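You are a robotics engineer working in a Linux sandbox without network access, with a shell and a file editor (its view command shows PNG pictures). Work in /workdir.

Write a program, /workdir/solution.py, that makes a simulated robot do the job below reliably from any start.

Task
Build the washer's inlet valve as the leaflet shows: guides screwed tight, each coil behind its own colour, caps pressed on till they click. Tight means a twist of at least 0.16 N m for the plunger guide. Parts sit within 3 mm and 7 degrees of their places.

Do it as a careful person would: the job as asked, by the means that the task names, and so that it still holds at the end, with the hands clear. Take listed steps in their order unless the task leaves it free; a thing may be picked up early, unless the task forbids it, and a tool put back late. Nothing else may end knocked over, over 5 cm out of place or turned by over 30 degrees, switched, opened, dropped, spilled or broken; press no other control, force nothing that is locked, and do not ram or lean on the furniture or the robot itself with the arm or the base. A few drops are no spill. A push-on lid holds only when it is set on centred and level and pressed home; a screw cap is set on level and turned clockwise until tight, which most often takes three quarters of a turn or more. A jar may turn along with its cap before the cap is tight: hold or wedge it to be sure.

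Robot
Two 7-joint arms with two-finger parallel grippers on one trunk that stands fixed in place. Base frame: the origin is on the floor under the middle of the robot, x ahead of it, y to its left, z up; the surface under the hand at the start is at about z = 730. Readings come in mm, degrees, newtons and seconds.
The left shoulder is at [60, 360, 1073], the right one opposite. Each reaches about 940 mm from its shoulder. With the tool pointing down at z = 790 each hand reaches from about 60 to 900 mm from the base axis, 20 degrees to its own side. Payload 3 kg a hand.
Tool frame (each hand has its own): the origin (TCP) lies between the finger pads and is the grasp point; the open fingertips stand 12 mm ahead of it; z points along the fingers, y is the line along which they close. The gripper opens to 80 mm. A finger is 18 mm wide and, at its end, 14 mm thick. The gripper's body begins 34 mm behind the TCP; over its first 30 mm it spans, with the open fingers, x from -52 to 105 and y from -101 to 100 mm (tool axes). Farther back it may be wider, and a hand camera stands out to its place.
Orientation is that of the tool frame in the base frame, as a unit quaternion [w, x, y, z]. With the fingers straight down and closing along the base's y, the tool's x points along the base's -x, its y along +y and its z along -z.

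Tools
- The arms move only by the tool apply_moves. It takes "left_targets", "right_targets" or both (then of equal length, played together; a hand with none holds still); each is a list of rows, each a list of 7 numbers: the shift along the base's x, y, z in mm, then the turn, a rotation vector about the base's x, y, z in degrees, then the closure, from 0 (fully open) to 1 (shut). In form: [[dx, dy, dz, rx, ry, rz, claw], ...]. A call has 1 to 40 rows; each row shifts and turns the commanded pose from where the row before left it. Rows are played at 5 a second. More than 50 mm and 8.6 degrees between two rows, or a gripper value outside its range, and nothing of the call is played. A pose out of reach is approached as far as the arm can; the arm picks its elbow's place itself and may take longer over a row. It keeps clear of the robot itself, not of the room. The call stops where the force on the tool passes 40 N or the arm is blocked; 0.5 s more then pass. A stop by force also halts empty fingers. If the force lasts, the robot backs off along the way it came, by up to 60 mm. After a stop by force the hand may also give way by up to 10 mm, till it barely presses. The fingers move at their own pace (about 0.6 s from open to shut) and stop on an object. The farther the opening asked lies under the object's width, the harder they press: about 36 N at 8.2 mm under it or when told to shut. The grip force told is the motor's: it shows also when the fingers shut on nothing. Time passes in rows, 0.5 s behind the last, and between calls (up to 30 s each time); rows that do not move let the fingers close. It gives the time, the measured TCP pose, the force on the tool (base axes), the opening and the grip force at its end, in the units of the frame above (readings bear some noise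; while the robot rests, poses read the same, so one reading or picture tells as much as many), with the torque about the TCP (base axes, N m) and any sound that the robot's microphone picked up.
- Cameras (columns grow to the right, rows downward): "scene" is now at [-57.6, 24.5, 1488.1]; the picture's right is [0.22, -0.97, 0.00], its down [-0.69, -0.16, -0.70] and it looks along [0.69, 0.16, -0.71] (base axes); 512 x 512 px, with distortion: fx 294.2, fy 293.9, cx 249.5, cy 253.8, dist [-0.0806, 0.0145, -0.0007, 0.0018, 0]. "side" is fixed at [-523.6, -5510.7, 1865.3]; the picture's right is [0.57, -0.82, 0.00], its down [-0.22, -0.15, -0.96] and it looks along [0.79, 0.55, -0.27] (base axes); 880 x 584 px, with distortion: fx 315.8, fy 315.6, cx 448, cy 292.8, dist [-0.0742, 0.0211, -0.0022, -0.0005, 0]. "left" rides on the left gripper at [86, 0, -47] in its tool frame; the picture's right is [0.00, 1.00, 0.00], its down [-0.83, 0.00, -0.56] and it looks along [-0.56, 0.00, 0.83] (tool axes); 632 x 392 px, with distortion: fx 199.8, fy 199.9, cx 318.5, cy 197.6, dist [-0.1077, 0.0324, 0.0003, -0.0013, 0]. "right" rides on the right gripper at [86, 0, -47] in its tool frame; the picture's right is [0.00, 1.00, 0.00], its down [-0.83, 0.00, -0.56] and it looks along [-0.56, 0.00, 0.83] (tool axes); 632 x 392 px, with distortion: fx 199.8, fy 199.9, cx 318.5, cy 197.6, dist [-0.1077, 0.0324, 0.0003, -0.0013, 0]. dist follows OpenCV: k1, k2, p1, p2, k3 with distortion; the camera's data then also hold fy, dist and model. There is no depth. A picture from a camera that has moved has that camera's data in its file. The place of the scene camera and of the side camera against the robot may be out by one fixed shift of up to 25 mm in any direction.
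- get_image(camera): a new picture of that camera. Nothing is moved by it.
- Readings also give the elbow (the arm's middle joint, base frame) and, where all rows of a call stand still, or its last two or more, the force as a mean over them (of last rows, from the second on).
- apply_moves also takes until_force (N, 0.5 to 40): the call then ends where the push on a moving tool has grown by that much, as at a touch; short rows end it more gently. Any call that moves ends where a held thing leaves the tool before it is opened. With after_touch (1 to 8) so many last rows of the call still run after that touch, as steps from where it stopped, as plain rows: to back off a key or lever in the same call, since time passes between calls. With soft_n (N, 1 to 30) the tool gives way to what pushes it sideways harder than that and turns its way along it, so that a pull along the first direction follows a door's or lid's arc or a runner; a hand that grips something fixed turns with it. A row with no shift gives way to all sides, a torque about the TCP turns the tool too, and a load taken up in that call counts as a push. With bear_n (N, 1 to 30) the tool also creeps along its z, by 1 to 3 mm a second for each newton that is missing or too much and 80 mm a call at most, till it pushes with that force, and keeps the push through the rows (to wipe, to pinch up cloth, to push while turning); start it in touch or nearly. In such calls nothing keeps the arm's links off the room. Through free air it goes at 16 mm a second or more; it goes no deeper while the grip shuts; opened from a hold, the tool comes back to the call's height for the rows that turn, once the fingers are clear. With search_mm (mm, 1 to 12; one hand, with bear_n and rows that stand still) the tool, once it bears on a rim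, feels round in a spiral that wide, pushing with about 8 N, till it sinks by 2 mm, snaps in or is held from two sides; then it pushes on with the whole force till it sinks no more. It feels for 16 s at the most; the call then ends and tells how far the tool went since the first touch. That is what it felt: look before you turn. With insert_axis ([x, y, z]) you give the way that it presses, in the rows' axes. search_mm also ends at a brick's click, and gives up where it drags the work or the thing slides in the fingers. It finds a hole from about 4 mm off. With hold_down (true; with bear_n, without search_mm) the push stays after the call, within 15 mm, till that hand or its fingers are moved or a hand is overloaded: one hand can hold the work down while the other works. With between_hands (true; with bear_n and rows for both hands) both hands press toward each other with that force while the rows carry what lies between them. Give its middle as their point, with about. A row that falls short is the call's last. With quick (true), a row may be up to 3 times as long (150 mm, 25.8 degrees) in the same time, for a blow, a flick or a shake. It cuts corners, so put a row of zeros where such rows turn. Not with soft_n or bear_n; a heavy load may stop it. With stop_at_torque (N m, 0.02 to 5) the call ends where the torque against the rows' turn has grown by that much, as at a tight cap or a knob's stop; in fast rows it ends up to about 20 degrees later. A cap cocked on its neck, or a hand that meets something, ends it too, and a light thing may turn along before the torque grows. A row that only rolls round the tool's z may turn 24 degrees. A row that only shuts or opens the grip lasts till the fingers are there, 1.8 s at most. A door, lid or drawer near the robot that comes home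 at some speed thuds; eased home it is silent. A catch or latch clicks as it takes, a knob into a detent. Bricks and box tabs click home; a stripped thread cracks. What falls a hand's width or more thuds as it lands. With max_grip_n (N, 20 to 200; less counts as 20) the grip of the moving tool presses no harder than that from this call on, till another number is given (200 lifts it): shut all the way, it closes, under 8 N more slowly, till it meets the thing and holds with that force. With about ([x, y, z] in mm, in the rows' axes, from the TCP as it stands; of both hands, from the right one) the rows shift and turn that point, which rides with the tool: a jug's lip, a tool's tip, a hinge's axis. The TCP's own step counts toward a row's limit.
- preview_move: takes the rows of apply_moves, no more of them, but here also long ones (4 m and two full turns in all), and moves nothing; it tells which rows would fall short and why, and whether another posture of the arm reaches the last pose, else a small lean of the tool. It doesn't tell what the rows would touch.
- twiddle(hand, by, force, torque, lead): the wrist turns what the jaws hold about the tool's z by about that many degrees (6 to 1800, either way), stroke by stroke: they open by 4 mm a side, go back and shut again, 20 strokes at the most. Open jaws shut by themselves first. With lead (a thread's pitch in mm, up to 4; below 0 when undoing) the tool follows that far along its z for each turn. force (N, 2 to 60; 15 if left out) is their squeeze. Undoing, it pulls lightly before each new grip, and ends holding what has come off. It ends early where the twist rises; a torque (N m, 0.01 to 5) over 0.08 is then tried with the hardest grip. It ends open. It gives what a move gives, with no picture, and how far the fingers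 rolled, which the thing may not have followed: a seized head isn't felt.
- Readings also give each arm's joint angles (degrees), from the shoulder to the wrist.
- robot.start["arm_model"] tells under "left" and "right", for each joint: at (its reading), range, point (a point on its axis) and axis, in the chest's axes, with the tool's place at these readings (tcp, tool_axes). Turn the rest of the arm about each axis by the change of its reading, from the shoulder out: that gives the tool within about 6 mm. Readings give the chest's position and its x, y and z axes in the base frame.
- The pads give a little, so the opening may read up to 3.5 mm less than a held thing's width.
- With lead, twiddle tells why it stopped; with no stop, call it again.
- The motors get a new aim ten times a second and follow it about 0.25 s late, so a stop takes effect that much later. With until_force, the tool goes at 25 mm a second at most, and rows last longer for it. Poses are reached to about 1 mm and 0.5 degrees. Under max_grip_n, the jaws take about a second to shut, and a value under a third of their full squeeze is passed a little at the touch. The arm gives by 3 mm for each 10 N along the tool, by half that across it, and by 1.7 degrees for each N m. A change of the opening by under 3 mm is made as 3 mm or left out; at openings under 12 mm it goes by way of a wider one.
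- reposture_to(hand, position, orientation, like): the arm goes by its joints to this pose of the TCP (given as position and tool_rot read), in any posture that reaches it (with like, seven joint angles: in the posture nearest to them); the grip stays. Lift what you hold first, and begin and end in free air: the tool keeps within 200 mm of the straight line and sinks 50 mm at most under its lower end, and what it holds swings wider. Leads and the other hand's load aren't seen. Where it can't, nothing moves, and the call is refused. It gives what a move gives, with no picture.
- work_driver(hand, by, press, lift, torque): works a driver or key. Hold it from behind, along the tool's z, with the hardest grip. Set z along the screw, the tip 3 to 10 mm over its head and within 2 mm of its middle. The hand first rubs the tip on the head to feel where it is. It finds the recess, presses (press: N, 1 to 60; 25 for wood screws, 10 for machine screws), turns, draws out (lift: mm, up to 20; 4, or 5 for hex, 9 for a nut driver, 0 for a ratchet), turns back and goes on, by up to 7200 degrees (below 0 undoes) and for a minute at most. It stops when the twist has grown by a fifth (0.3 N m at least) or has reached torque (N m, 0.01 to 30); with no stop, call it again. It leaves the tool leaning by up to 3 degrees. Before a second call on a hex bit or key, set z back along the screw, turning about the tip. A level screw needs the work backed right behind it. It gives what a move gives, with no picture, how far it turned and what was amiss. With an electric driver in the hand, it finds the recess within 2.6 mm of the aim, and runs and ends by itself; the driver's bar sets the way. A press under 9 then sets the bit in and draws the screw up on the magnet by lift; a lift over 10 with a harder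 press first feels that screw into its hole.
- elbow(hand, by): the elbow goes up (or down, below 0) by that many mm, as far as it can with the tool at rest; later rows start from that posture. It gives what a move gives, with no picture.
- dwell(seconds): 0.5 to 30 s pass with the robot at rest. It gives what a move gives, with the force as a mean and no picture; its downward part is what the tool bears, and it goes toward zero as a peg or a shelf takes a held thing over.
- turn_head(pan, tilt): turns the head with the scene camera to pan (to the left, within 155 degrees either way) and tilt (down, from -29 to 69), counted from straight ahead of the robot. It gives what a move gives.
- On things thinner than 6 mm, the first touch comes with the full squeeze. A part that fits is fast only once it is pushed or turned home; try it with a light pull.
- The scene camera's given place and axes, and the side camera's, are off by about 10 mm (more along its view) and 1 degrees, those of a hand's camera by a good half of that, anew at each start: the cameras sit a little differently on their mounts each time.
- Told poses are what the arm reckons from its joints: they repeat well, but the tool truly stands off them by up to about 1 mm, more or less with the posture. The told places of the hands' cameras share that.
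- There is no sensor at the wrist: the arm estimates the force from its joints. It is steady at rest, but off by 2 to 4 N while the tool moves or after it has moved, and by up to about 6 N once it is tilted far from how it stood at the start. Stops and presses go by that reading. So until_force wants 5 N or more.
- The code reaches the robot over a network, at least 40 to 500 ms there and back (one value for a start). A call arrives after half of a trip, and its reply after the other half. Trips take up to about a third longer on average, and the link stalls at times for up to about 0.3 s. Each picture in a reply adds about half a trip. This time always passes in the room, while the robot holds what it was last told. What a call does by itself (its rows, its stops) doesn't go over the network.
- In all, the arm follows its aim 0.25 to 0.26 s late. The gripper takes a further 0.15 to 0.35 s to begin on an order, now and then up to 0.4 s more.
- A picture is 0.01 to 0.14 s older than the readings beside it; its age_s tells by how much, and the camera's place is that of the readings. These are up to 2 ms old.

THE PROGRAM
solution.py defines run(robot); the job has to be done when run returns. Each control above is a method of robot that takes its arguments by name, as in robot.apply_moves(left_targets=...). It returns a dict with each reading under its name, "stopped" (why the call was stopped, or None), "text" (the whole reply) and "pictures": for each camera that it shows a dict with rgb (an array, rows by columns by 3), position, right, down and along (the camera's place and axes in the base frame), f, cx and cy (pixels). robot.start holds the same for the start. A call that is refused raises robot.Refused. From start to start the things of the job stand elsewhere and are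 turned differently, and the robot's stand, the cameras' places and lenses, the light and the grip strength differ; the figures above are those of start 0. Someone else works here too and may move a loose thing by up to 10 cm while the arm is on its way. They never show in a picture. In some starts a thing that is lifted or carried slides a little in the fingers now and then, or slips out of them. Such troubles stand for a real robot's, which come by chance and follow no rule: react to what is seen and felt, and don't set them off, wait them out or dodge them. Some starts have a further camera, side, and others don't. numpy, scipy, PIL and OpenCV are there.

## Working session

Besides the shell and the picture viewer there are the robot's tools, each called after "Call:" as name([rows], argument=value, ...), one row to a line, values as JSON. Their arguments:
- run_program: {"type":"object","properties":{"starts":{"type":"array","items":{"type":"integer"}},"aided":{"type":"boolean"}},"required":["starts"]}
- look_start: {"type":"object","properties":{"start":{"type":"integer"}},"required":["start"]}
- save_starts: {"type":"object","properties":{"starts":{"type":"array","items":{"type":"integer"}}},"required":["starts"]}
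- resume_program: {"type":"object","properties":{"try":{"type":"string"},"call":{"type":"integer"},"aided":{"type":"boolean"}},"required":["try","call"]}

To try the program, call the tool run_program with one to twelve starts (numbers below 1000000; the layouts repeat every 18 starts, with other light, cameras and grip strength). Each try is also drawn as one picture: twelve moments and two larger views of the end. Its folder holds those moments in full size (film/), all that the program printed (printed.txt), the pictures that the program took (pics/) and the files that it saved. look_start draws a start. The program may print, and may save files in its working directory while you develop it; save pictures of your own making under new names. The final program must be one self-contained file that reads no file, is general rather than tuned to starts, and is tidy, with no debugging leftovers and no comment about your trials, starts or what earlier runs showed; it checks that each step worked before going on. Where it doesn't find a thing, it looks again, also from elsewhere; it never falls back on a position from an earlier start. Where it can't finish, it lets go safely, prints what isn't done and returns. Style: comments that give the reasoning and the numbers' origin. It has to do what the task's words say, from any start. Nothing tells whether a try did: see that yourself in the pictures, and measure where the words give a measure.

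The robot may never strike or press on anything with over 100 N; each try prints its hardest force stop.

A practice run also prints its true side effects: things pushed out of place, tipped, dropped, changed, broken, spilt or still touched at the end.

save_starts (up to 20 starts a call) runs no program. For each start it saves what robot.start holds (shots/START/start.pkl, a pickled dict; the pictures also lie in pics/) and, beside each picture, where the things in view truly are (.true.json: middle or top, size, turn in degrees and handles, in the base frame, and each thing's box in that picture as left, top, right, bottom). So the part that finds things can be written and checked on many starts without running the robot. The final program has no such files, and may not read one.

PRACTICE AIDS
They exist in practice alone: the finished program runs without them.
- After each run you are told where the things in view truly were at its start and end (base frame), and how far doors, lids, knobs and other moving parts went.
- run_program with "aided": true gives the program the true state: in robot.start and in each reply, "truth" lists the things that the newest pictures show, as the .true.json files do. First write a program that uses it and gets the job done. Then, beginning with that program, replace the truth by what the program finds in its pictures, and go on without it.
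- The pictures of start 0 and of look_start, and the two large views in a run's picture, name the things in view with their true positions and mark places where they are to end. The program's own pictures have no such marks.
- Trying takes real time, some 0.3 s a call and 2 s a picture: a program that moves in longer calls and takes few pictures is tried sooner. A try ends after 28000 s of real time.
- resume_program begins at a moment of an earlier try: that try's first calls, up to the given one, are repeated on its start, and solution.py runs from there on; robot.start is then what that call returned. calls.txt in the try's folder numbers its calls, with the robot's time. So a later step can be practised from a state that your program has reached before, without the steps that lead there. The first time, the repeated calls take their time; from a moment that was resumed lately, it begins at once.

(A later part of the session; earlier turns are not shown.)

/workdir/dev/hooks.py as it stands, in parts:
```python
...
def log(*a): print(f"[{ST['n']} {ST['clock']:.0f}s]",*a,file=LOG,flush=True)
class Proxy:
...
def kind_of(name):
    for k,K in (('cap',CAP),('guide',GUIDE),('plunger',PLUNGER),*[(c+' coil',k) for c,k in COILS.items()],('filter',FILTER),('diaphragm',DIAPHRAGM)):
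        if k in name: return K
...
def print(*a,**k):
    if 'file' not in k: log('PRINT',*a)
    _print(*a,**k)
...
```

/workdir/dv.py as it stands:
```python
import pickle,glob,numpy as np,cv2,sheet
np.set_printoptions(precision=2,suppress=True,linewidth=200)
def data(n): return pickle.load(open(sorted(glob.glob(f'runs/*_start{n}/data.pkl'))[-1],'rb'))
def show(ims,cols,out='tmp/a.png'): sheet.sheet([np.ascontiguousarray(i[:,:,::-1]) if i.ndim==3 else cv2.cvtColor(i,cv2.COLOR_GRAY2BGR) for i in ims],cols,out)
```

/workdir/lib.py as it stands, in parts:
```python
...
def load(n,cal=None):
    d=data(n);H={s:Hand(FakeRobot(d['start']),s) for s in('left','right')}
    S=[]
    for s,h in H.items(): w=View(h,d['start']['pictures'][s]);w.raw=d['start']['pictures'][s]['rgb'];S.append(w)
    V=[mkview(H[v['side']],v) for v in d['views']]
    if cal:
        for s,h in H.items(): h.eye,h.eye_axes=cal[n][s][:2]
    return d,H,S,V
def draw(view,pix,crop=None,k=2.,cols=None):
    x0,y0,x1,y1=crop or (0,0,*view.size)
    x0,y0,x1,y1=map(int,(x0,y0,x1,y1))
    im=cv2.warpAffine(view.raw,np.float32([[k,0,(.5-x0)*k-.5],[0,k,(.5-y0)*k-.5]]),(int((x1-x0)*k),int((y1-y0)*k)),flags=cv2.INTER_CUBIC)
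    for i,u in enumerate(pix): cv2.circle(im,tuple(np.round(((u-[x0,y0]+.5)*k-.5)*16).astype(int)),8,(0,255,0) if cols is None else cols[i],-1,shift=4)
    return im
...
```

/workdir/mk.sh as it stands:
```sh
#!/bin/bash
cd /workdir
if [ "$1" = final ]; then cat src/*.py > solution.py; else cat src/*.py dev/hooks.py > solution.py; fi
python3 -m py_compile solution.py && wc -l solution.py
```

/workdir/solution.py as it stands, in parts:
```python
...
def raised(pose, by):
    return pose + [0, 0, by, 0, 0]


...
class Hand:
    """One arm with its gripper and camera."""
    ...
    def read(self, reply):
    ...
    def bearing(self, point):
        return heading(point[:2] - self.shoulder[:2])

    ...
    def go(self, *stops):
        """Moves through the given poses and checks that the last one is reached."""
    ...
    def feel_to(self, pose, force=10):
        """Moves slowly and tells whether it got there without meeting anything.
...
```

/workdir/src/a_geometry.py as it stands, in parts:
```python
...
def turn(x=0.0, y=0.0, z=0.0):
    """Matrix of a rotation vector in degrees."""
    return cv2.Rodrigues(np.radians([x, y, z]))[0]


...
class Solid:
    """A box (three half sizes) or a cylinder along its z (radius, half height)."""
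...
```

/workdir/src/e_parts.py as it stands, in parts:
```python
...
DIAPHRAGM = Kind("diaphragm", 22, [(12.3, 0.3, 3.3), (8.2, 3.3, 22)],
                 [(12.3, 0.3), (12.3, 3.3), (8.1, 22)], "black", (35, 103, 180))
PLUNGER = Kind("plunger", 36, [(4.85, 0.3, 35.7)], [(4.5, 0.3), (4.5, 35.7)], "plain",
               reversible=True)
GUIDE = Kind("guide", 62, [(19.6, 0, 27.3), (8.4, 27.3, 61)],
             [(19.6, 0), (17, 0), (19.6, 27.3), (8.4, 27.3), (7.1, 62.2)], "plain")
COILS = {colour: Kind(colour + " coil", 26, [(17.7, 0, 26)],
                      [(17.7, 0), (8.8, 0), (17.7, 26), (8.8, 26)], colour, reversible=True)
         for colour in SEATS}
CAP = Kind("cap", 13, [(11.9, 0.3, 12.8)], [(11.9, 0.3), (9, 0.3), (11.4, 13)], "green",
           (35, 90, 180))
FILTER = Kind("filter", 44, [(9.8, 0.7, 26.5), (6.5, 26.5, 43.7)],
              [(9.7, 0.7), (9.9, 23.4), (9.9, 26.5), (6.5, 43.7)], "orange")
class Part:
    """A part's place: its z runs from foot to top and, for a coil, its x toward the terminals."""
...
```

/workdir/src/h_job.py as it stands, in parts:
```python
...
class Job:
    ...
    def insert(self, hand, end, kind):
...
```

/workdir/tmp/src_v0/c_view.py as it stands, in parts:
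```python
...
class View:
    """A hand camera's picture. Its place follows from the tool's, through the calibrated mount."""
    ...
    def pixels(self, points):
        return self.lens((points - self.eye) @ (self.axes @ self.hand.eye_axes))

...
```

View /workdir/runs/017_start12/film.png

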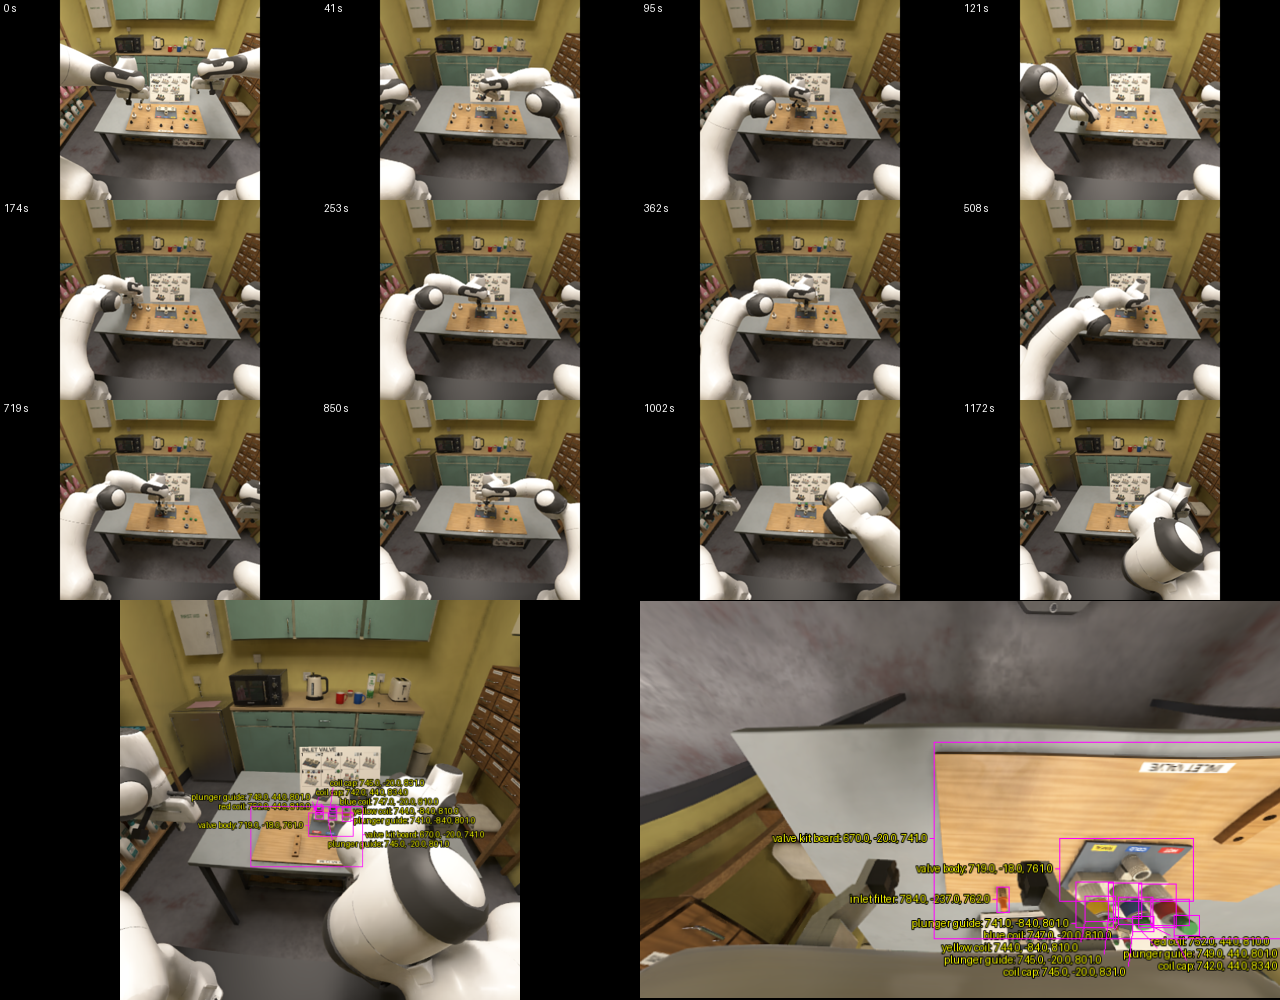

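```bash
cd /workdir && cat > rec.py <<'E'
from lib import *
def recs(run):
    out=[]
    with open(glob.glob(f'/workdir/runs/{run}*/rec.pkl')[0],'rb') as f:
        while True:
            try: out.append(pickle.load(f))
            except EOFError: return out
KINDS={k.name:k for k in (DIAPHRAGM,PLUNGER,GUIDE,CAP,FILTER,*COILS.values())}
def part_of(p): return Part(KINDS[p[0]],p[1],p[2])
class H0: pass
def view_of(d,hand=None):
    h=hand or H0();h.side=d['side'];h.position,h.axes,h.gap=d['position'],d['axes'],d['gap']
    if not hand: h.eye,h.eye_axes=d['eye'],d['eye_axes']
    rgb=np.ascontiguousarray(cv2.imdecode(d['png'],1)[:,:,::-1]);v=View(h,dict(d['meta'],rgb=rgb));v.raw=rgb;v.truth=d['truth'];v.n=d['n'];return v
def solids_from(S): return [Solid(*s) for s in S]
E
python3 - <<'E'
from rec import *
last=None
for r in recs('017'):
    for v in r['views']:
        t=[(t['centre'],t['yaw']) for t in v['truth'] if t['name']=='valve body']
        if t and t!=last: print(v['n'],r['what'],t);last=t
E
sed -n '121,400p' runs/017_start12/log.txt | sed -e 's/\["[a-z]* joints allow[^"]*"//; s/.stops so far[^]]*\]//' | cut -c1-200 | grep -v "take \|until_force.: 10} z [0-9.]* gap [0-9.]* F[^S]*$" | tail -42
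```

```text
289 inspect [([719.0, -18.0, 761.0], -94.0)]
449 mount [([719.0, -19.0, 761.0], -94.0)]
485 search [([719.0, -18.0, 761.0], -94.0)]
[413 831s] plan blue coil [-180.3 -170.    13. ] 0s right [0. 0.] -> [0. 0.] lv 10 c 15.5 skew 0 play 14
[420 846s]   check_hold blue coil sc 0.76 moved [ 1.2  0.  -1.6] 0.9 err [-0.4 -0.4  1.1] tilt 1/0 head -90/-90
[422 848s]    r {'until_force': 10} z 854.0 gap 35.6 F [0.4, 0.4, 0.8] M [0.03, 0.19, -0.15] STOP stopped in row 4 (right hand): the force on the tool changed by as much as was asked; the commanded po
[423 850s]    r {'until_force': 10} z 854.0 gap 35.6 F [0.1, 1.1, 0.4] M [-0.03, 0.21, -0.18] STOP stopped in row 3 (right hand): the force on the tool changed by as much as was asked; the commanded p
[424 856s]    r {'bear_n': 8, 'search_mm': 4, 'insert_axis': [0, 0, -1]} z 819.3 gap 35.6 F [-0.4, 0.0, 0.6] M [0.04, 0.22, -0.17] STOP stopped in row 5 (right hand): it sank and bears again, or is he
[427 859s]   mount blue coil sc 0.62 moved [3.3 0.8 2.7] 0.0 err [-1.7  0.5  1.8] tilt 0/0 head -90/-90
[433 872s]   inspect yellow coil sc 0.66 moved [0.3 0.1 0. ] 0.0 err [ 0.1 -0.3 -0.9] tilt 0/0 head -90/-128
[435 872s] plan yellow coil [ -18.4 -191.5   13. ] 0s right [-38.   0.] -> [0. 0.] lv 10 c 15.5 skew 0 play 14
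[442 887s]   check_hold yellow coil sc 0.72 moved [ 1.1 -0.  -1.8] 0.2 err [-0.8 -0.2  0.5] tilt 0/0 head -90/-90
[444 890s]    r {'until_force': 10} z 840.9 gap 35.6 F [-0.6, 0.5, -0.3] M [0.13, -0.04, -0.14] STOP stopped in row 6 (right hand): the force on the tool changed by as much as was asked; the commanded
[446 899s]    r {'bear_n': 8, 'search_mm': 4, 'insert_axis': [0, 0, -1]} z 819.6 gap 35.6 F [-0.7, 0.2, -0.4] M [0.01, 0.14, -0.19] STOP stopped in row 5 (right hand): it sank and bears again, or is h
[449 902s]   mount yellow coil sc 0.73 moved [0.7 0.3 0.9] 0.0 err [0.7 0.  0. ] tilt 0/0 head -90/-90
[451 902s] plan cap [ -95.8 -160.7    6.2] 1s right [15. -6.] -> [30. -6.] lv 6 c 10.5 skew 0 play 14
[458 913s]   check_hold cap sc 0.46 moved [-2. -0.  0.] 1.3 err [ 2.6  2.1 -1.3] tilt 2/0 head -75/-75
[460 916s]    r {'until_force': 10} z 845.8 gap 22.6 F [-0.2, -1.0, 0.8] M [0.22, 0.08, -0.11] STOP stopped in row 4 (right hand): the force on the tool changed by as much as was asked; the commanded 
[461 917s]    r {'until_force': 10} z 845.6 gap 22.6 F [-0.4, -1.1, 0.7] M [0.26, 0.03, -0.12] STOP stopped in row 3 (right hand): the force on the tool changed by as much as was asked; the commanded 
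[462 919s]    r {'bear_n': 30, 'insert_axis': [0, 0, -1]} z 843.9 gap 22.8 F [-9.1, -4.9, 29.4] M [-0.2, -0.03, -0.27]  , 
[463 921s]    r {} z 836.0 gap 37.8 F [-0.4, -0.3, 2.1] M [0.12, 0.03, -0.17] STOP stopped in row 3 (right hand): the force on the tool passed its limit at 79 N (the readings are from after the stop);
[465 922s]   mount cap sc 0.53 moved [2.4 1.9 2.8] 0.0 err [ 0.9  1.6 -2.1] tilt 0/28 head -90/-79
[467 922s] plan cap [ -95.5 -222.7    6.2] 0s right [45.  0.] -> [30.  0.] lv 6 c 11.5 skew 0 play 14
[474 935s]   check_hold cap sc 0.36 moved [-0.2  0.  -0.5] 2.0 err [ 0.9 -0.  -0.5] tilt 2/0 head -105/-105
[476 937s]    r {'until_force': 10} z 844.5 gap 22.8 F [-0.4, -0.4, 1.3] M [0.14, 0.01, -0.05] STOP stopped in row 4 (right hand): the force on the tool changed by as much as was asked; the commanded 
[477 938s]    r {'until_force': 10} z 844.4 gap 22.8 F [0.2, -0.8, 1.6] M [0.25, 0.03, -0.14] STOP stopped in row 3 (right hand): the force on the tool changed by as much as was asked; the commanded p
[478 940s]    r {'bear_n': 30, 'insert_axis': [0, 0, -1]} z 835.4 gap 23.0 F [-1.8, -3.0, 30.4] M [-0.2, 0.43, -0.19]  , 
[480 944s] PRINT the right hand didn't arrive
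[508 991s] search 2 fitted 13 8s bench [740.5 -20.3 739.1] 0.0 leaflet [148.8 -47.1  -7. ] 4.001154915106867
[510 991s] plan cap [-101.6 -264.7    6.2] 0s right [0. 0.] -> [15.  0.] lv 6 c 11.5 skew 0 play 14
[517 1010s]   check_hold cap sc 0.43 moved [-3.   0.   0.9] 0.6 err [ 4.2  1.1 -2. ] tilt 0/0 head -75/-161
[519 1013s]    r {'until_force': 10} z 850.2 gap 23.2 F [0.4, -1.3, 0.4] M [0.14, 0.13, -0.28] STOP stopped in row 3 (right hand): the force on the tool changed by as much as was asked; the commanded 
[520 1014s]    r {'until_force': 10} z 850.2 gap 23.2 F [0.1, -0.8, 0.6] M [0.14, 0.22, -0.16] STOP stopped in row 3 (right hand): the force on the tool changed by as much as was asked; the commanded 
[521 1016s]    r {'bear_n': 30, 'insert_axis': [0, 0, -1]} z 848.6 gap 23.2 F [-6.7, -5.4, 26.3] M [0.1, 0.19, -0.12]  , 
[522 1018s]    r {} z 831.3 gap 38.0 F [0.4, 0.0, -0.3] M [0.04, 0.23, -0.22]  , 'heard: thud', 
[524 1019s]   mount cap sc 0.57 moved [3.8 0.5 1.5] 0.0 err [-0.7  0.2 -0.4] tilt 0/0 head -90/-106
[524 1019s] PRINT no cap is in sight
[525 1021s]    r {} z 864.2 gap 48.0 F [0.4, 0.9, 0.0] M [0.04, 0.22, -0.09]  , 'heard: thud', 
[526 1022s]    r {} z 914.2 gap 48.0 F [0.3, -0.3, -0.2] M [0.03, 0.12, -0.11]  , 'heard: thud', 
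[552 1067s] search 1 fitted 14 9s bench [740.5 -20.3 739.1] 0.0 leaflet [149.8 -47.   -7. ] 4.001154915106867
[552 1067s] PRINT no cap is in sight
[580 1120s] search 1 fitted 14 8s bench [740.5 -20.3 739.1] 0.0 leaflet [148.7 -45.6  -7. ] 4.001154915106867
[580 1120s] PRINT no cap is in sight
[608 1172s] search 1 fitted 14 8s bench [740.5 -20.3 739.1] 0.0 leaflet [148.8 -47.1  -7. ] 4.001154915106867
[608 1172s] end
```

```bash
cd /workdir
cat > dev/exp1.py <<'E'
def run(robot):
    robot=Proxy(robot)
    if 'arm_model' not in robot.start: robot.start['arm_model']=pickle.load(open('/workdir/runs/015_start30/data.pkl','rb'))['start']['arm_model']
    L,R=Hand(robot,'left'),Hand(robot,'right')
    q=lambda h:np.array(h.reply[h.side+'_joint angles']).round()
    def raw(h,rows,**k):
        h.read(robot.r.apply_moves(**{h.side+'_targets':rows},**k));h.aim=h.position,h.axes;return h.reply
    def say(h,t): log(t,h.pose,q(h),'F',h.reply[h.side+'_force'],'M',h.reply[h.side+'_moment'],'gap',h.gap,(h.reply['stopped'] or '')[:60])
    def tru(h):
        T=robot.get_image(camera='scene')['truth'];log('   truth',[(t['name'][:9],t['centre'],t['yaw']) for t in T if t['name']=='valve body' or ('guide' in t['name'] and t['centre'][2]>790)])
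    L.opening=27;say(L,'start');tru(L)
    # free air strokes
    for P in ([741,44,900],[741,-60,900]):
        b=L.bearing(np.array(P,float))
        for a0,a1 in ((80,-170),(80,-170),(40,-140),(40,-140)):
            L.go(np.r_[P,b+a0,0]);say(L,'a');L.go(np.r_[P,b+a1,0]);say(L,'b')
    P=np.array([741,44,900.]);L.go(np.r_[P,0,0]);say(L,'mid')
    for tq in (.05,.1,.15,.2,.25):
        for pre in (8,-8):
            raw(L,[[0,0,0,0,0,pre,.66]]*2+[[0,0,0,0,0,0,.66]]);m=L.reply['left_moment'][2];y=L.pose[3]
            raw(L,[[0,0,0,0,0,-2,.66]]*8,stop_at_torque=tq);log('free',tq,pre,m,L.reply['left_moment'][2],round(L.pose[3]-y,1),(L.reply['stopped'] or '')[:30])
        L.go(np.r_[P,0,0])
    # screw guide 1 with weak grip
    S=np.array([741,43.7,0]);turned=0;b=L.bearing(S)
    for k in range(6):
        z=824+max(6-turned/180,0)
        L.opening=27;L.go(np.r_[S[:2],z+(40 if k==0 else 0),b+50,0],np.r_[S[:2],z,b+50,0]);say(L,'open')
        c=1
        raw(L,[[0,0,0,0,0,0,1]]*4,max_grip_n=20);say(L,'shut')
        dz=-(8/180 if turned<1000 else 0)
        raw(L,[[0,0,-.7*(k==0),0,0,0,1]]+[[0,0,dz,0,0,-8,1]]*24);say(L,'turn');turned+=192
        raw(L,[[0,0,0,0,0,0,.66]]*3);say(L,'rel')
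        if k>3: tru(L)
    L.go(raised(L.pose,30));L.opening=47;L.go(np.r_[S[:2],850,-70,0]);L.feel_to(np.r_[S[:2],803,-70,0]);say(L,'nut')
    raw(L,[[0,0,0,0,0,0,1]]*4,max_grip_n=200);say(L,'shut');log(L.reply['left_gripper_force'])
    for k in range(14):
        raw(L,[[0,0,0,0,0,-1,1]]*2+[[0,0,0,0,0,0,1]]*2);say(L,'nut');tru(L)
    raw(L,[[0,0,0,0,0,0,.4]]*3);L.opening=47;L.go(raised(L.pose,60))
    # bear_n: what is commanded afterwards
    L.opening=0;L.go(np.r_[600,-200+300,800,0,0]);L.go(np.r_[600,100,760,0,0])
    for kw in ({},dict(insert_axis=[0,0,-1])):
        raw(L,[[0,0,0,0,0,0,1]]*8,bear_n=25,**kw);say(L,'bear');log([l for l in L.reply['text'].split('\n') if not l.startswith(('left_','right_','chest'))])
        raw(L,[[0,0,0,0,0,0,1]]*2);say(L,'wait')
        for k in range(5): raw(L,[[0,0,3,0,0,0,1]]+[[0,0,0,0,0,0,1]]);say(L,'up3')
        L.go(np.r_[600,100,760,0,0])
E
cat src/*.py dev/hooks.py dev/exp1.py > solution.py; sed -n '130,134p' runs/017_start12/calls.txt
```

```text
130 205.0 s apply_moves
131 206.1 s apply_moves
132 207.3 s apply_moves
133 207.4 s get_image
134 208.1 s preview_move
```

Call:
resume_program(try="runs/017_start12", call=132, aided=true)

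```text
start 12: the program ran to its end; ended at 498 s after 121 calls; force stops 0; side effects: none; picture: runs/018_start12/film.png
truly, at the start (base frame, mm): diaphragm middle [559.0, 20.0, 751.0], turned -49.0 degrees; plunger middle [769.0, 296.0, 758.0], turned 49.0 degrees; red coil middle [732.0, -285.0, 753.0], turned -90.0 degrees; diaphragm middle [542.0, -68.0, 751.0], turned -136.0 degrees; plunger middle [593.0, -77.0, 758.0], turned 4.0 degrees; blue coil middle [562.0, -190.0, 753.0], turned -90.0 degrees; diaphragm middle [577.0, 277.0, 751.0], turned 79.0 degrees; plunger middle [793.0, 137.0, 758.0], turned 36.0 degrees; yellow coil middle [724.0, -213.0, 753.0], turned -128.0 degrees; inlet filter middle [784.0, -237.0, 762.0], turned -86.0 degrees; plunger guide middle [740.0, 150.0, 771.0], turned -90.0 degrees; coil cap middle [645.0, -180.0, 746.0], turned -90.0 degrees; plunger guide middle [755.0, 230.0, 771.0], turned -90.0 degrees; coil cap middle [645.0, -242.0, 746.0], turned -90.0 degrees; plunger guide middle [640.0, 265.0, 771.0], turned -90.0 degrees; coil cap middle [639.0, -284.0, 746.0], turned -176.0 degrees
truly, at the end (base frame, mm): diaphragm middle [741.0, 44.0, 781.0], turned -48.0 degrees; plunger middle [742.0, -84.0, 799.0], turned -146.0 degrees; red coil middle [733.0, -285.0, 753.0], turned -90.0 degrees; diaphragm middle [741.0, -20.0, 781.0], turned -121.0 degrees; plunger middle [740.0, -20.0, 799.0], turned 20.0 degrees; blue coil middle [563.0, -190.0, 753.0], turned -90.0 degrees; diaphragm middle [742.0, -84.0, 781.0], turned 65.0 degrees; yellow coil middle [724.0, -213.0, 753.0], turned -128.0 degrees; inlet filter middle [784.0, -237.0, 762.0], turned -86.0 degrees; plunger guide middle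 [741.0, 44.0, 801.0], turned -90.0 degrees; coil cap middle [645.0, -180.0, 746.0], turned -90.0 degrees; plunger guide middle [755.0, 230.0, 771.0], turned -90.0 degrees; coil cap middle [645.0, -242.0, 746.0], turned -90.0 degrees; plunger guide middle [640.0, 265.0, 771.0], turned -90.0 degrees; coil cap middle [639.0, -284.0, 746.0], turned -176.0 degrees; valve kit board middle [670.0, -20.0, 741.0], turned -90.0 degrees
```

```bash
cd /workdir; cut -c1-190 runs/018*/log.txt | sed -e 's/^\[[0-9]* [0-9]*s\] //; s/\. / /g; s/  */ /g'
```

```text
start [738.9 43.8 895.3 -14.7 -0.1] [25 47 0 73 -0 59 10.] F [-0.5, 1.1, 0.0] M [-0.09, 0.16, 0.08] gap 30.8 
 truth [('plunger g', [741.0, 44.0, 807.0], -90.0)]
a [740.3 43.7 899.6 55.2 -0 ] [ 33 48 -11 73 10 60 76.] F [0.3, -0.2, -0.4] M [-0.02, 0.23, -0.18] gap 26.8 
b [ 739.9 43.5 898.6 -194.6 0.1] [ 5 51 29 72 -26 63 -158.] F [0.8, 1.1, 0.4] M [0.07, 0.23, 0.04] gap 26.8 
a [739.9 43.4 898.5 54.7 -0 ] [ 33 48 -12 72 10 60 75.] F [1.3, 0.1, -0.5] M [0.12, 0.28, -0.1] gap 26.8 
b [ 739.9 43.3 898.4 -194.8 0.2] [ 4 52 31 72 -27 63 -158.] F [0.7, -0.2, 0.1] M [0.2, 0.19, -0.04] gap 26.8 
a [739.9 43.8 901.9 14.9 -0.1] [29 47 -6 73 5 60 38.] F [-0.8, -0.5, -0.1] M [0.22, 0.14, -0.01] gap 26.8 
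b [ 739.9 43.7 899.2 -164.9 -0.1] [ 8 50 25 72 -22 62 -130.] F [-0.2, 0.6, -1.1] M [0.02, 0.1, -0.15] gap 26.8 
a [739.4 43.1 898.9 15.4 -0.2] [28 47 -5 73 4 60 38.] F [-0.4, 0.4, 0.1] M [0.11, -0.09, -0.02] gap 26.8 
b [ 741.7 43.3 898.8 -165.1 0.2] [ 7 51 26 72 -22 62 -130.] F [-0.2, -0.5, 0.4] M [0.1, 0.09, -0.09] gap 26.8 
a [741.2 -59.7 898.2 48.3 -0 ] [34 64 -7 43 6 73 78.] F [0.5, 1.2, -1.0] M [-0.17, 0.07, -0.06] gap 26.8 
b [ 741.9 -59.6 901.4 -201.9 -0.3] [ 22 67 24 39 -23 77 -164.] F [0.6, 1.0, 1.0] M [0.03, 0.1, -0.03] gap 26.8 
a [742.2 -59.7 901.8 48.7 0.2] [34 64 -6 42 6 74 78.] F [0.7, 0.7, 0.7] M [0.06, 0.29, 0.02] gap 26.8 
b [ 741.7 -59.1 898.6 -201.9 -0.1] [ 22 67 24 41 -23 76 -164.] F [-0.4, 0.9, 0.4] M [0.04, 0.14, -0.01] gap 26.8 
a [741.7 -59 901.1 8.5 -0.2] [32 64 -2 43 2 73 40.] F [1.5, 1.1, 0.4] M [-0.02, 0.21, -0.02] gap 26.8 
b [ 741.9 -58.8 900.9 -171.4 0.2] [ 23 65 21 42 -20 74 -134.] F [-0.3, -0.9, 1.2] M [0.21, 0.14, 0.04] gap 26.8 
a [741.3 -61.8 901.7 8.3 -0.1] [32 65 -2 40 1 74 40.] F [0.8, -0.7, -0.4] M [0.1, 0.3, -0.02] gap 26.8 
b [ 741.5 -59.2 899 -171.7 0.2] [ 23 65 21 43 -20 74 -134.] F [1.2, -0.1, 0.8] M [0.13, 0.31, 0.13] gap 26.8 
mid [742.2 44.7 898.7 -0.1 -0.2] [28 48 -5 72 4 60 23.] F [1.0, -1.0, 0.5] M [0.2, 0.28, -0.15] gap 26.8 
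free 0.05 8 -0.02 0.06 -3.9 stopped in row 4 (left hand): 
free 0.05 -8 -0.12 0.0 -1.0 stopped in row 2 (left hand): 
free 0.1 8 0.04 -0.08 -15.8 
free 0.1 -8 -0.1 0.02 -10.3 stopped in row 7 (left hand): 
free 0.15 8 -0.07 0.04 -16.1 
free 0.15 -8 0.13 0.16 -16.0 
free 0.2 8 -0.04 0.12 -15.8 
free 0.2 -8 0.01 0.1 -15.8 
free 0.25 8 -0.14 -0.01 -15.9 
free 0.25 -8 0.05 -0.07 -15.8 
open [740.5 43.5 829.6 25.1 -0 ] [29 54 -6 72 6 54 47.] F [0.4, 0.7, -0.6] M [0.02, 0.18, -0.08] gap 26.8 
shut [740.3 43.8 829.8 25.1 -0 ] [29 54 -6 72 6 54 47.] F [-0.7, 1.0, -0.5] M [0.03, 0.12, -0.1] gap 16.8 
turn [ 740.1 43.6 828.6 -167.1 -0.1] [ 8 57 25 71 -25 57 -131.] F [-0.5, 0.3, 0.7] M [0.07, 0.09, -0.1] gap 16.6 
rel [ 740.1 43.5 828.6 -167.1 -0.1] [ 8 57 25 72 -25 57 -130.] F [-0.3, 0.0, 0.7] M [0.09, 0.08, -0.14] gap 27.6 
open [740.9 43.5 828.9 25.3 -0.1] [30 54 -7 72 7 54 47.] F [0.1, -0.1, 0.0] M [0.19, 0.22, -0.1] gap 27.6 
shut [740.8 43.8 828.9 25.3 -0.1] [30 54 -7 72 7 54 47.] F [0.0, 0.1, 1.0] M [0.26, 0.12, -0.13] gap 16.6 
turn [ 739.9 43.1 827.5 -166.8 -0.2] [ 7 57 26 72 -26 57 -130.] F [-3.8, 0.7, -0.3] M [0.09, 0.09, 0.03] gap 16.4 
rel [ 740.6 43.3 829.2 -166.4 -0 ] [ 7 57 26 72 -26 57 -130.] F [-0.5, -0.8, 1.1] M [0.07, 0.01, -0.06] gap 27.4 
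open [739.9 43.8 826.9 25.1 -0.1] [29 54 -6 73 6 54 47.] F [0.1, -0.8, 2.2] M [0.2, 0.2, 0.11] gap 27.4 
shut [740 43.7 826.9 25.1 -0.1] [30 54 -6 73 6 54 47.] F [0.1, -0.5, 2.1] M [0.15, 0.22, 0.12] gap 16.8 
turn [ 740.4 43.3 825.7 -167 -0.2] [ 7 58 26 71 -27 57 -130.] F [0.7, -1.2, -1.5] M [0.14, 0.16, 0.03] gap 16.8 
rel [ 740.3 43.5 826.4 -167 -0.2] [ 7 58 26 71 -27 58 -130.] F [-0.2, 0.3, 1.5] M [-0.04, 0.18, 0.14] gap 26.8 
open [740.1 43.1 826.8 24.7 0.4] [30 54 -8 72 8 55 46.] F [0.7, 0.3, 0.6] M [0.11, 0.28, 0.12] gap 26.8 
shut [739.9 43.5 826.8 24.7 0.4] [30 54 -8 72 8 55 46.] F [0.9, 0.6, 1.1] M [0.05, 0.22, 0.04] gap 16.4 
turn [ 740.7 43.5 825.6 -167.1 0.2] [ 8 57 25 72 -26 56 -130.] F [0.1, -0.1, -1.0] M [-0.06, 0.0, -0.12] gap 16.4 
rel [ 740.5 43.6 826.2 -167.1 0.2] [ 8 57 25 72 -26 56 -130.] F [1.6, 0.0, 1.3] M [0.12, 0.32, 0.0] gap 27.6 
open [740.5 43.7 826.1 25.4 0.1] [30 54 -7 72 7 54 47.] F [0.9, 0.9, 0.4] M [0.08, 0.18, 0.0] gap 27.6 
shut [740.5 43.8 826.1 25.4 0.1] [30 54 -7 72 7 54 47.] F [0.8, 1.0, 0.6] M [0.07, 0.19, -0.03] gap 16.2 
turn [ 740.1 43.4 824.9 -167 -0.1] [ 7 58 26 72 -26 57 -130.] F [0.4, 0.4, -2.2] M [-0.03, 0.11, 0.01] gap 16.2 
rel [ 740.2 43.7 826.4 -167 -0.1] [ 7 57 26 71 -26 57 -130.] F [0.5, -1.0, -0.8] M [0.24, 0.18, -0.02] gap 27.2 
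 truth [('plunger g', [741.0, 44.0, 802.0], 30.0)]
open [740.7 43.5 824.3 25.1 0 ] [29 54 -6 72 6 54 47.] F [0.4, -1.2, 0.5] M [0.29, 0.15, -0.07] gap 27.2 
shut [740.6 43.8 824.2 25 0 ] [29 54 -6 72 6 54 47.] F [0.0, 0.2, -0.2] M [0.23, 0.14, -0.08] gap 16.8 
turn [ 740.1 43.5 823.9 -167.1 0.2] [ 7 58 26 72 -27 57 -130.] F [-2.0, 0.5, 0.2] M [-0.05, 0.08, 0.13] gap 16.6 
rel [ 740.1 43.5 823.8 -167.1 0.1] [ 7 58 26 72 -27 57 -130.] F [-1.2, 0.8, -0.2] M [-0.06, 0.08, 0.07] gap 27.6 
 truth [('plunger g', [741.0, 44.0, 801.0], -77.0)]
 l {'until_force': 10} z 803.0 gap 46.4 F [0.8, 0.9, 0.4] M [-0.07, 0.3, -0.04] ["left joints allow a turn about the tool's z of: [180.0, -180.0]"]
nut [740.5 43.4 803 -69.9 -0.3] [ 17 57 11 72 -11 52 -40.] F [0.8, 0.9, 0.4] M [-0.07, 0.3, -0.04] gap 46.4 
shut [740.5 43.4 803 -69.9 -0.3] [ 17 57 11 72 -11 52 -40.] F [1.0, 0.5, 0.3] M [-0.04, 0.31, -0.04] gap 38.8 
37.5
nut [740.5 43.4 803 -71 -0.3] [ 17 57 11 72 -11 52 -41.] F [0.9, -0.5, 0.0] M [-0.01, 0.24, 0.26] gap 38.8 
 truth [('plunger g', [741.0, 44.0, 801.0], -78.0)]
nut [740.5 43.4 803 -73.6 -0.3] [ 17 57 11 72 -12 52 -43.] F [0.8, -0.1, -1.3] M [0.16, 0.27, 0.45] gap 38.8 
 truth [('plunger g', [741.0, 44.0, 801.0], -81.0)]
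nut [740.5 43.4 803 -75.5 -0.2] [ 17 57 12 72 -12 52 -45.] F [0.7, -0.4, -0.8] M [0.22, 0.36, 0.37] gap 38.8 
 truth [('plunger g', [741.0, 44.0, 801.0], -82.0)]
nut [740.5 43.4 803 -77.3 -0.2] [ 16 57 12 72 -12 53 -47.] F [-3.6, -0.4, 1.7] M [0.35, 0.16, 0.29] gap 38.8 
 truth [('plunger g', [741.0, 44.0, 801.0], -84.0)]
nut [740.5 43.4 803 -79.3 -0.2] [ 16 57 12 72 -13 53 -48.] F [-2.9, 1.7, 1.8] M [-0.05, 0.34, 0.25] gap 38.8 
 truth [('plunger g', [741.0, 44.0, 801.0], -86.0)]
nut [740.5 43.4 803 -81.2 -0.2] [ 16 57 13 72 -13 53 -50.] F [-1.9, 0.5, -1.1] M [-0.03, 0.03, 0.32] gap 38.8 
 truth [('plunger g', [741.0, 44.0, 801.0], -88.0)]
nut [740.5 43.4 802.9 -82.9 -0.2] [ 16 57 13 72 -13 53 -52.] F [0.0, -0.1, 0.8] M [0.1, 0.3, 0.3] gap 38.8 
 truth [('plunger g', [741.0, 44.0, 801.0], -90.0)]
nut [740.5 43.4 802.9 -84.7 -0.2] [ 16 57 13 71 -14 53 -53.] F [-3.2, 0.1, 0.9] M [-0.04, 0.2, 0.64] gap 38.8 
 truth [('plunger g', [741.0, 44.0, 801.0], -90.0)]
nut [740.5 43.2 802.9 -86.7 -0.2] [ 16 57 14 71 -14 53 -55.] F [-0.6, -1.7, 0.3] M [0.27, 0.24, 0.43] gap 38.8 
 truth [('plunger g', [741.0, 44.0, 801.0], -90.0)]
nut [740.5 43 802.9 -89 -0.2] [ 15 57 14 71 -14 53 -57.] F [-0.4, 1.0, 0.2] M [-0.08, 0.15, 0.53] gap 39.0 
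 truth [('plunger g', [741.0, 44.0, 801.0], -90.0)]
nut [740.2 42.7 802.7 -90.6 -0.2] [ 15 57 14 71 -15 53 -59.] F [0.7, -1.4, 0.1] M [0.18, 0.27, 0.42] gap 39.0 
 truth [('plunger g', [741.0, 44.0, 801.0], -90.0)]
nut [740.2 42.8 802.6 -93 -0.2] [ 15 58 15 71 -15 53 -61.] F [-2.4, 2.1, 1.6] M [0.01, 0.31, 0.43] gap 38.8 
 truth [('plunger g', [741.0, 44.0, 801.0], -90.0)]
nut [740.2 42.6 802.5 -95.1 -0.1] [ 15 58 15 71 -16 53 -63.] F [-2.4, -2.5, 1.3] M [0.15, 0.35, 0.29] gap 38.8 
 truth [('plunger g', [741.0, 44.0, 801.0], -90.0)]
nut [740.2 42.8 802.4 -97.3 -0.2] [ 14 58 15 71 -16 53 -65.] F [-2.1, -3.2, 0.1] M [0.25, 0.3, 0.29] gap 38.8 
 truth [('plunger g', [741.0, 44.0, 801.0], -90.0)]
bear [600.8 99.8 751.5 0.1 -0.1] [ 28 40 -2 113 3 27 24.] F [-7.1, 5.3, 24.1] M [0.16, 0.3, 0.02] gap 0.0 
['clock: 481.9', "left joints allow a turn about the tool's z of: [270.0, -130.0]", 'head pan, tilt: [3.3, 40.2]']
wait [600.8 99.8 751.5 0.1 -0.1] [ 28 40 -2 113 3 27 24.] F [-7.1, 5.2, 24.2] M [0.18, 0.28, 0.01] gap 0.0 
up3 [601 99.8 751.5 0.1 -0 ] [ 28 40 -2 113 3 27 24.] F [-4.8, 3.7, 18.6] M [0.14, 0.17, -0.12] gap 0.0 
up3 [601 99.8 751.5 0.1 -0 ] [ 28 40 -2 113 3 27 24.] F [-2.6, 2.7, 12.2] M [0.14, 0.12, -0.12] gap 0.0 
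up3 [601 99.8 751.5 0.1 -0 ] [ 28 40 -2 113 3 27 24.] F [0.2, 1.2, 5.5] M [0.12, 0.04, -0.11] gap 0.0 
up3 [599.4 99.5 752.1 0.1 -0 ] [ 28 40 -2 114 3 27 24.] F [-1.2, 2.0, -0.7] M [-0.06, 0.03, -0.15] gap 0.0 
up3 [599.8 99.7 755.1 0.1 -0 ] [ 28 39 -2 114 3 27 24.] F [-0.1, 0.4, 0.2] M [0.08, 0.18, -0.07] gap 0.0 
bear [600.9 100.2 751.5 0.1 -0 ] [ 28 40 -2 113 3 27 24.] F [-6.4, 5.9, 24.3] M [0.17, 0.51, -0.03] gap 0.0 
['clock: 490.9', "left joints allow a turn about the tool's z of: [270.0, -130.0]", 'head pan, tilt: [3.3, 40.2]']
wait [601 100.1 751.5 0.1 -0.1] [ 28 40 -2 113 3 27 24.] F [-6.3, 6.0, 24.1] M [0.18, 0.51, -0.01] gap 0.0 
up3 [601.4 100.1 751.5 0.1 -0 ] [ 28 40 -2 113 3 27 24.] F [-4.3, 3.5, 20.7] M [0.09, 0.43, -0.06] gap 0.0 
up3 [601.4 100.1 751.5 0.1 -0 ] [ 28 40 -2 113 3 27 24.] F [-1.8, 2.3, 13.7] M [0.07, 0.38, -0.05] gap 0.0 
up3 [601.4 100.1 751.5 0.1 -0 ] [ 28 40 -2 113 3 27 24.] F [0.6, 0.9, 7.4] M [0.06, 0.33, -0.05] gap 0.0 
up3 [600.2 100.1 752.2 0.1 -0 ] [ 28 40 -2 114 3 27 24.] F [-0.9, -1.1, 1.3] M [0.22, 0.06, -0.04] gap 0.0 
up3 [600.2 100.2 755.6 0.1 -0 ] [ 28 39 -2 114 3 27 24.] F [0.2, -0.7, 0.1] M [0.08, 0.08, 0.05] gap 0.0 
```

```bash
cd /workdir
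cat > tmp/coil1.py <<'E'
import sys;sys.path.insert(0,'.')
from rec import *
ims=[]
for r in [r for r in recs('017') if r['what']=='inspect'][:5]:
    p=part_of(r['seen']);V=[view_of(v) for v in r['views']]
    t=[t for v in V for t in v.truth if kind_of(t['name']) is p.kind][0]
    if t['tilt']>5: continue
    A=turn(z=t['yaw']+90)
    for v in V:
        c=p.centre+A@[12,0,0];u=v.pixels(c);d=np.linalg.norm(v.eye-c);rr=200/d*24
        pts=np.array([(x,y,z) for x in (17.2,22.7) for y in (-4,4) for z in (-4,4)])@A.T+p.centre
        ims.append(cv2.resize(draw(v,list(v.pixels(pts)),(u[0]-rr,u[1]-rr,u[0]+rr,u[1]+rr),150/rr),(300,300)))
show(ims,4)
E
python3 tmp/coil1.py
```

```text
(no output)
```

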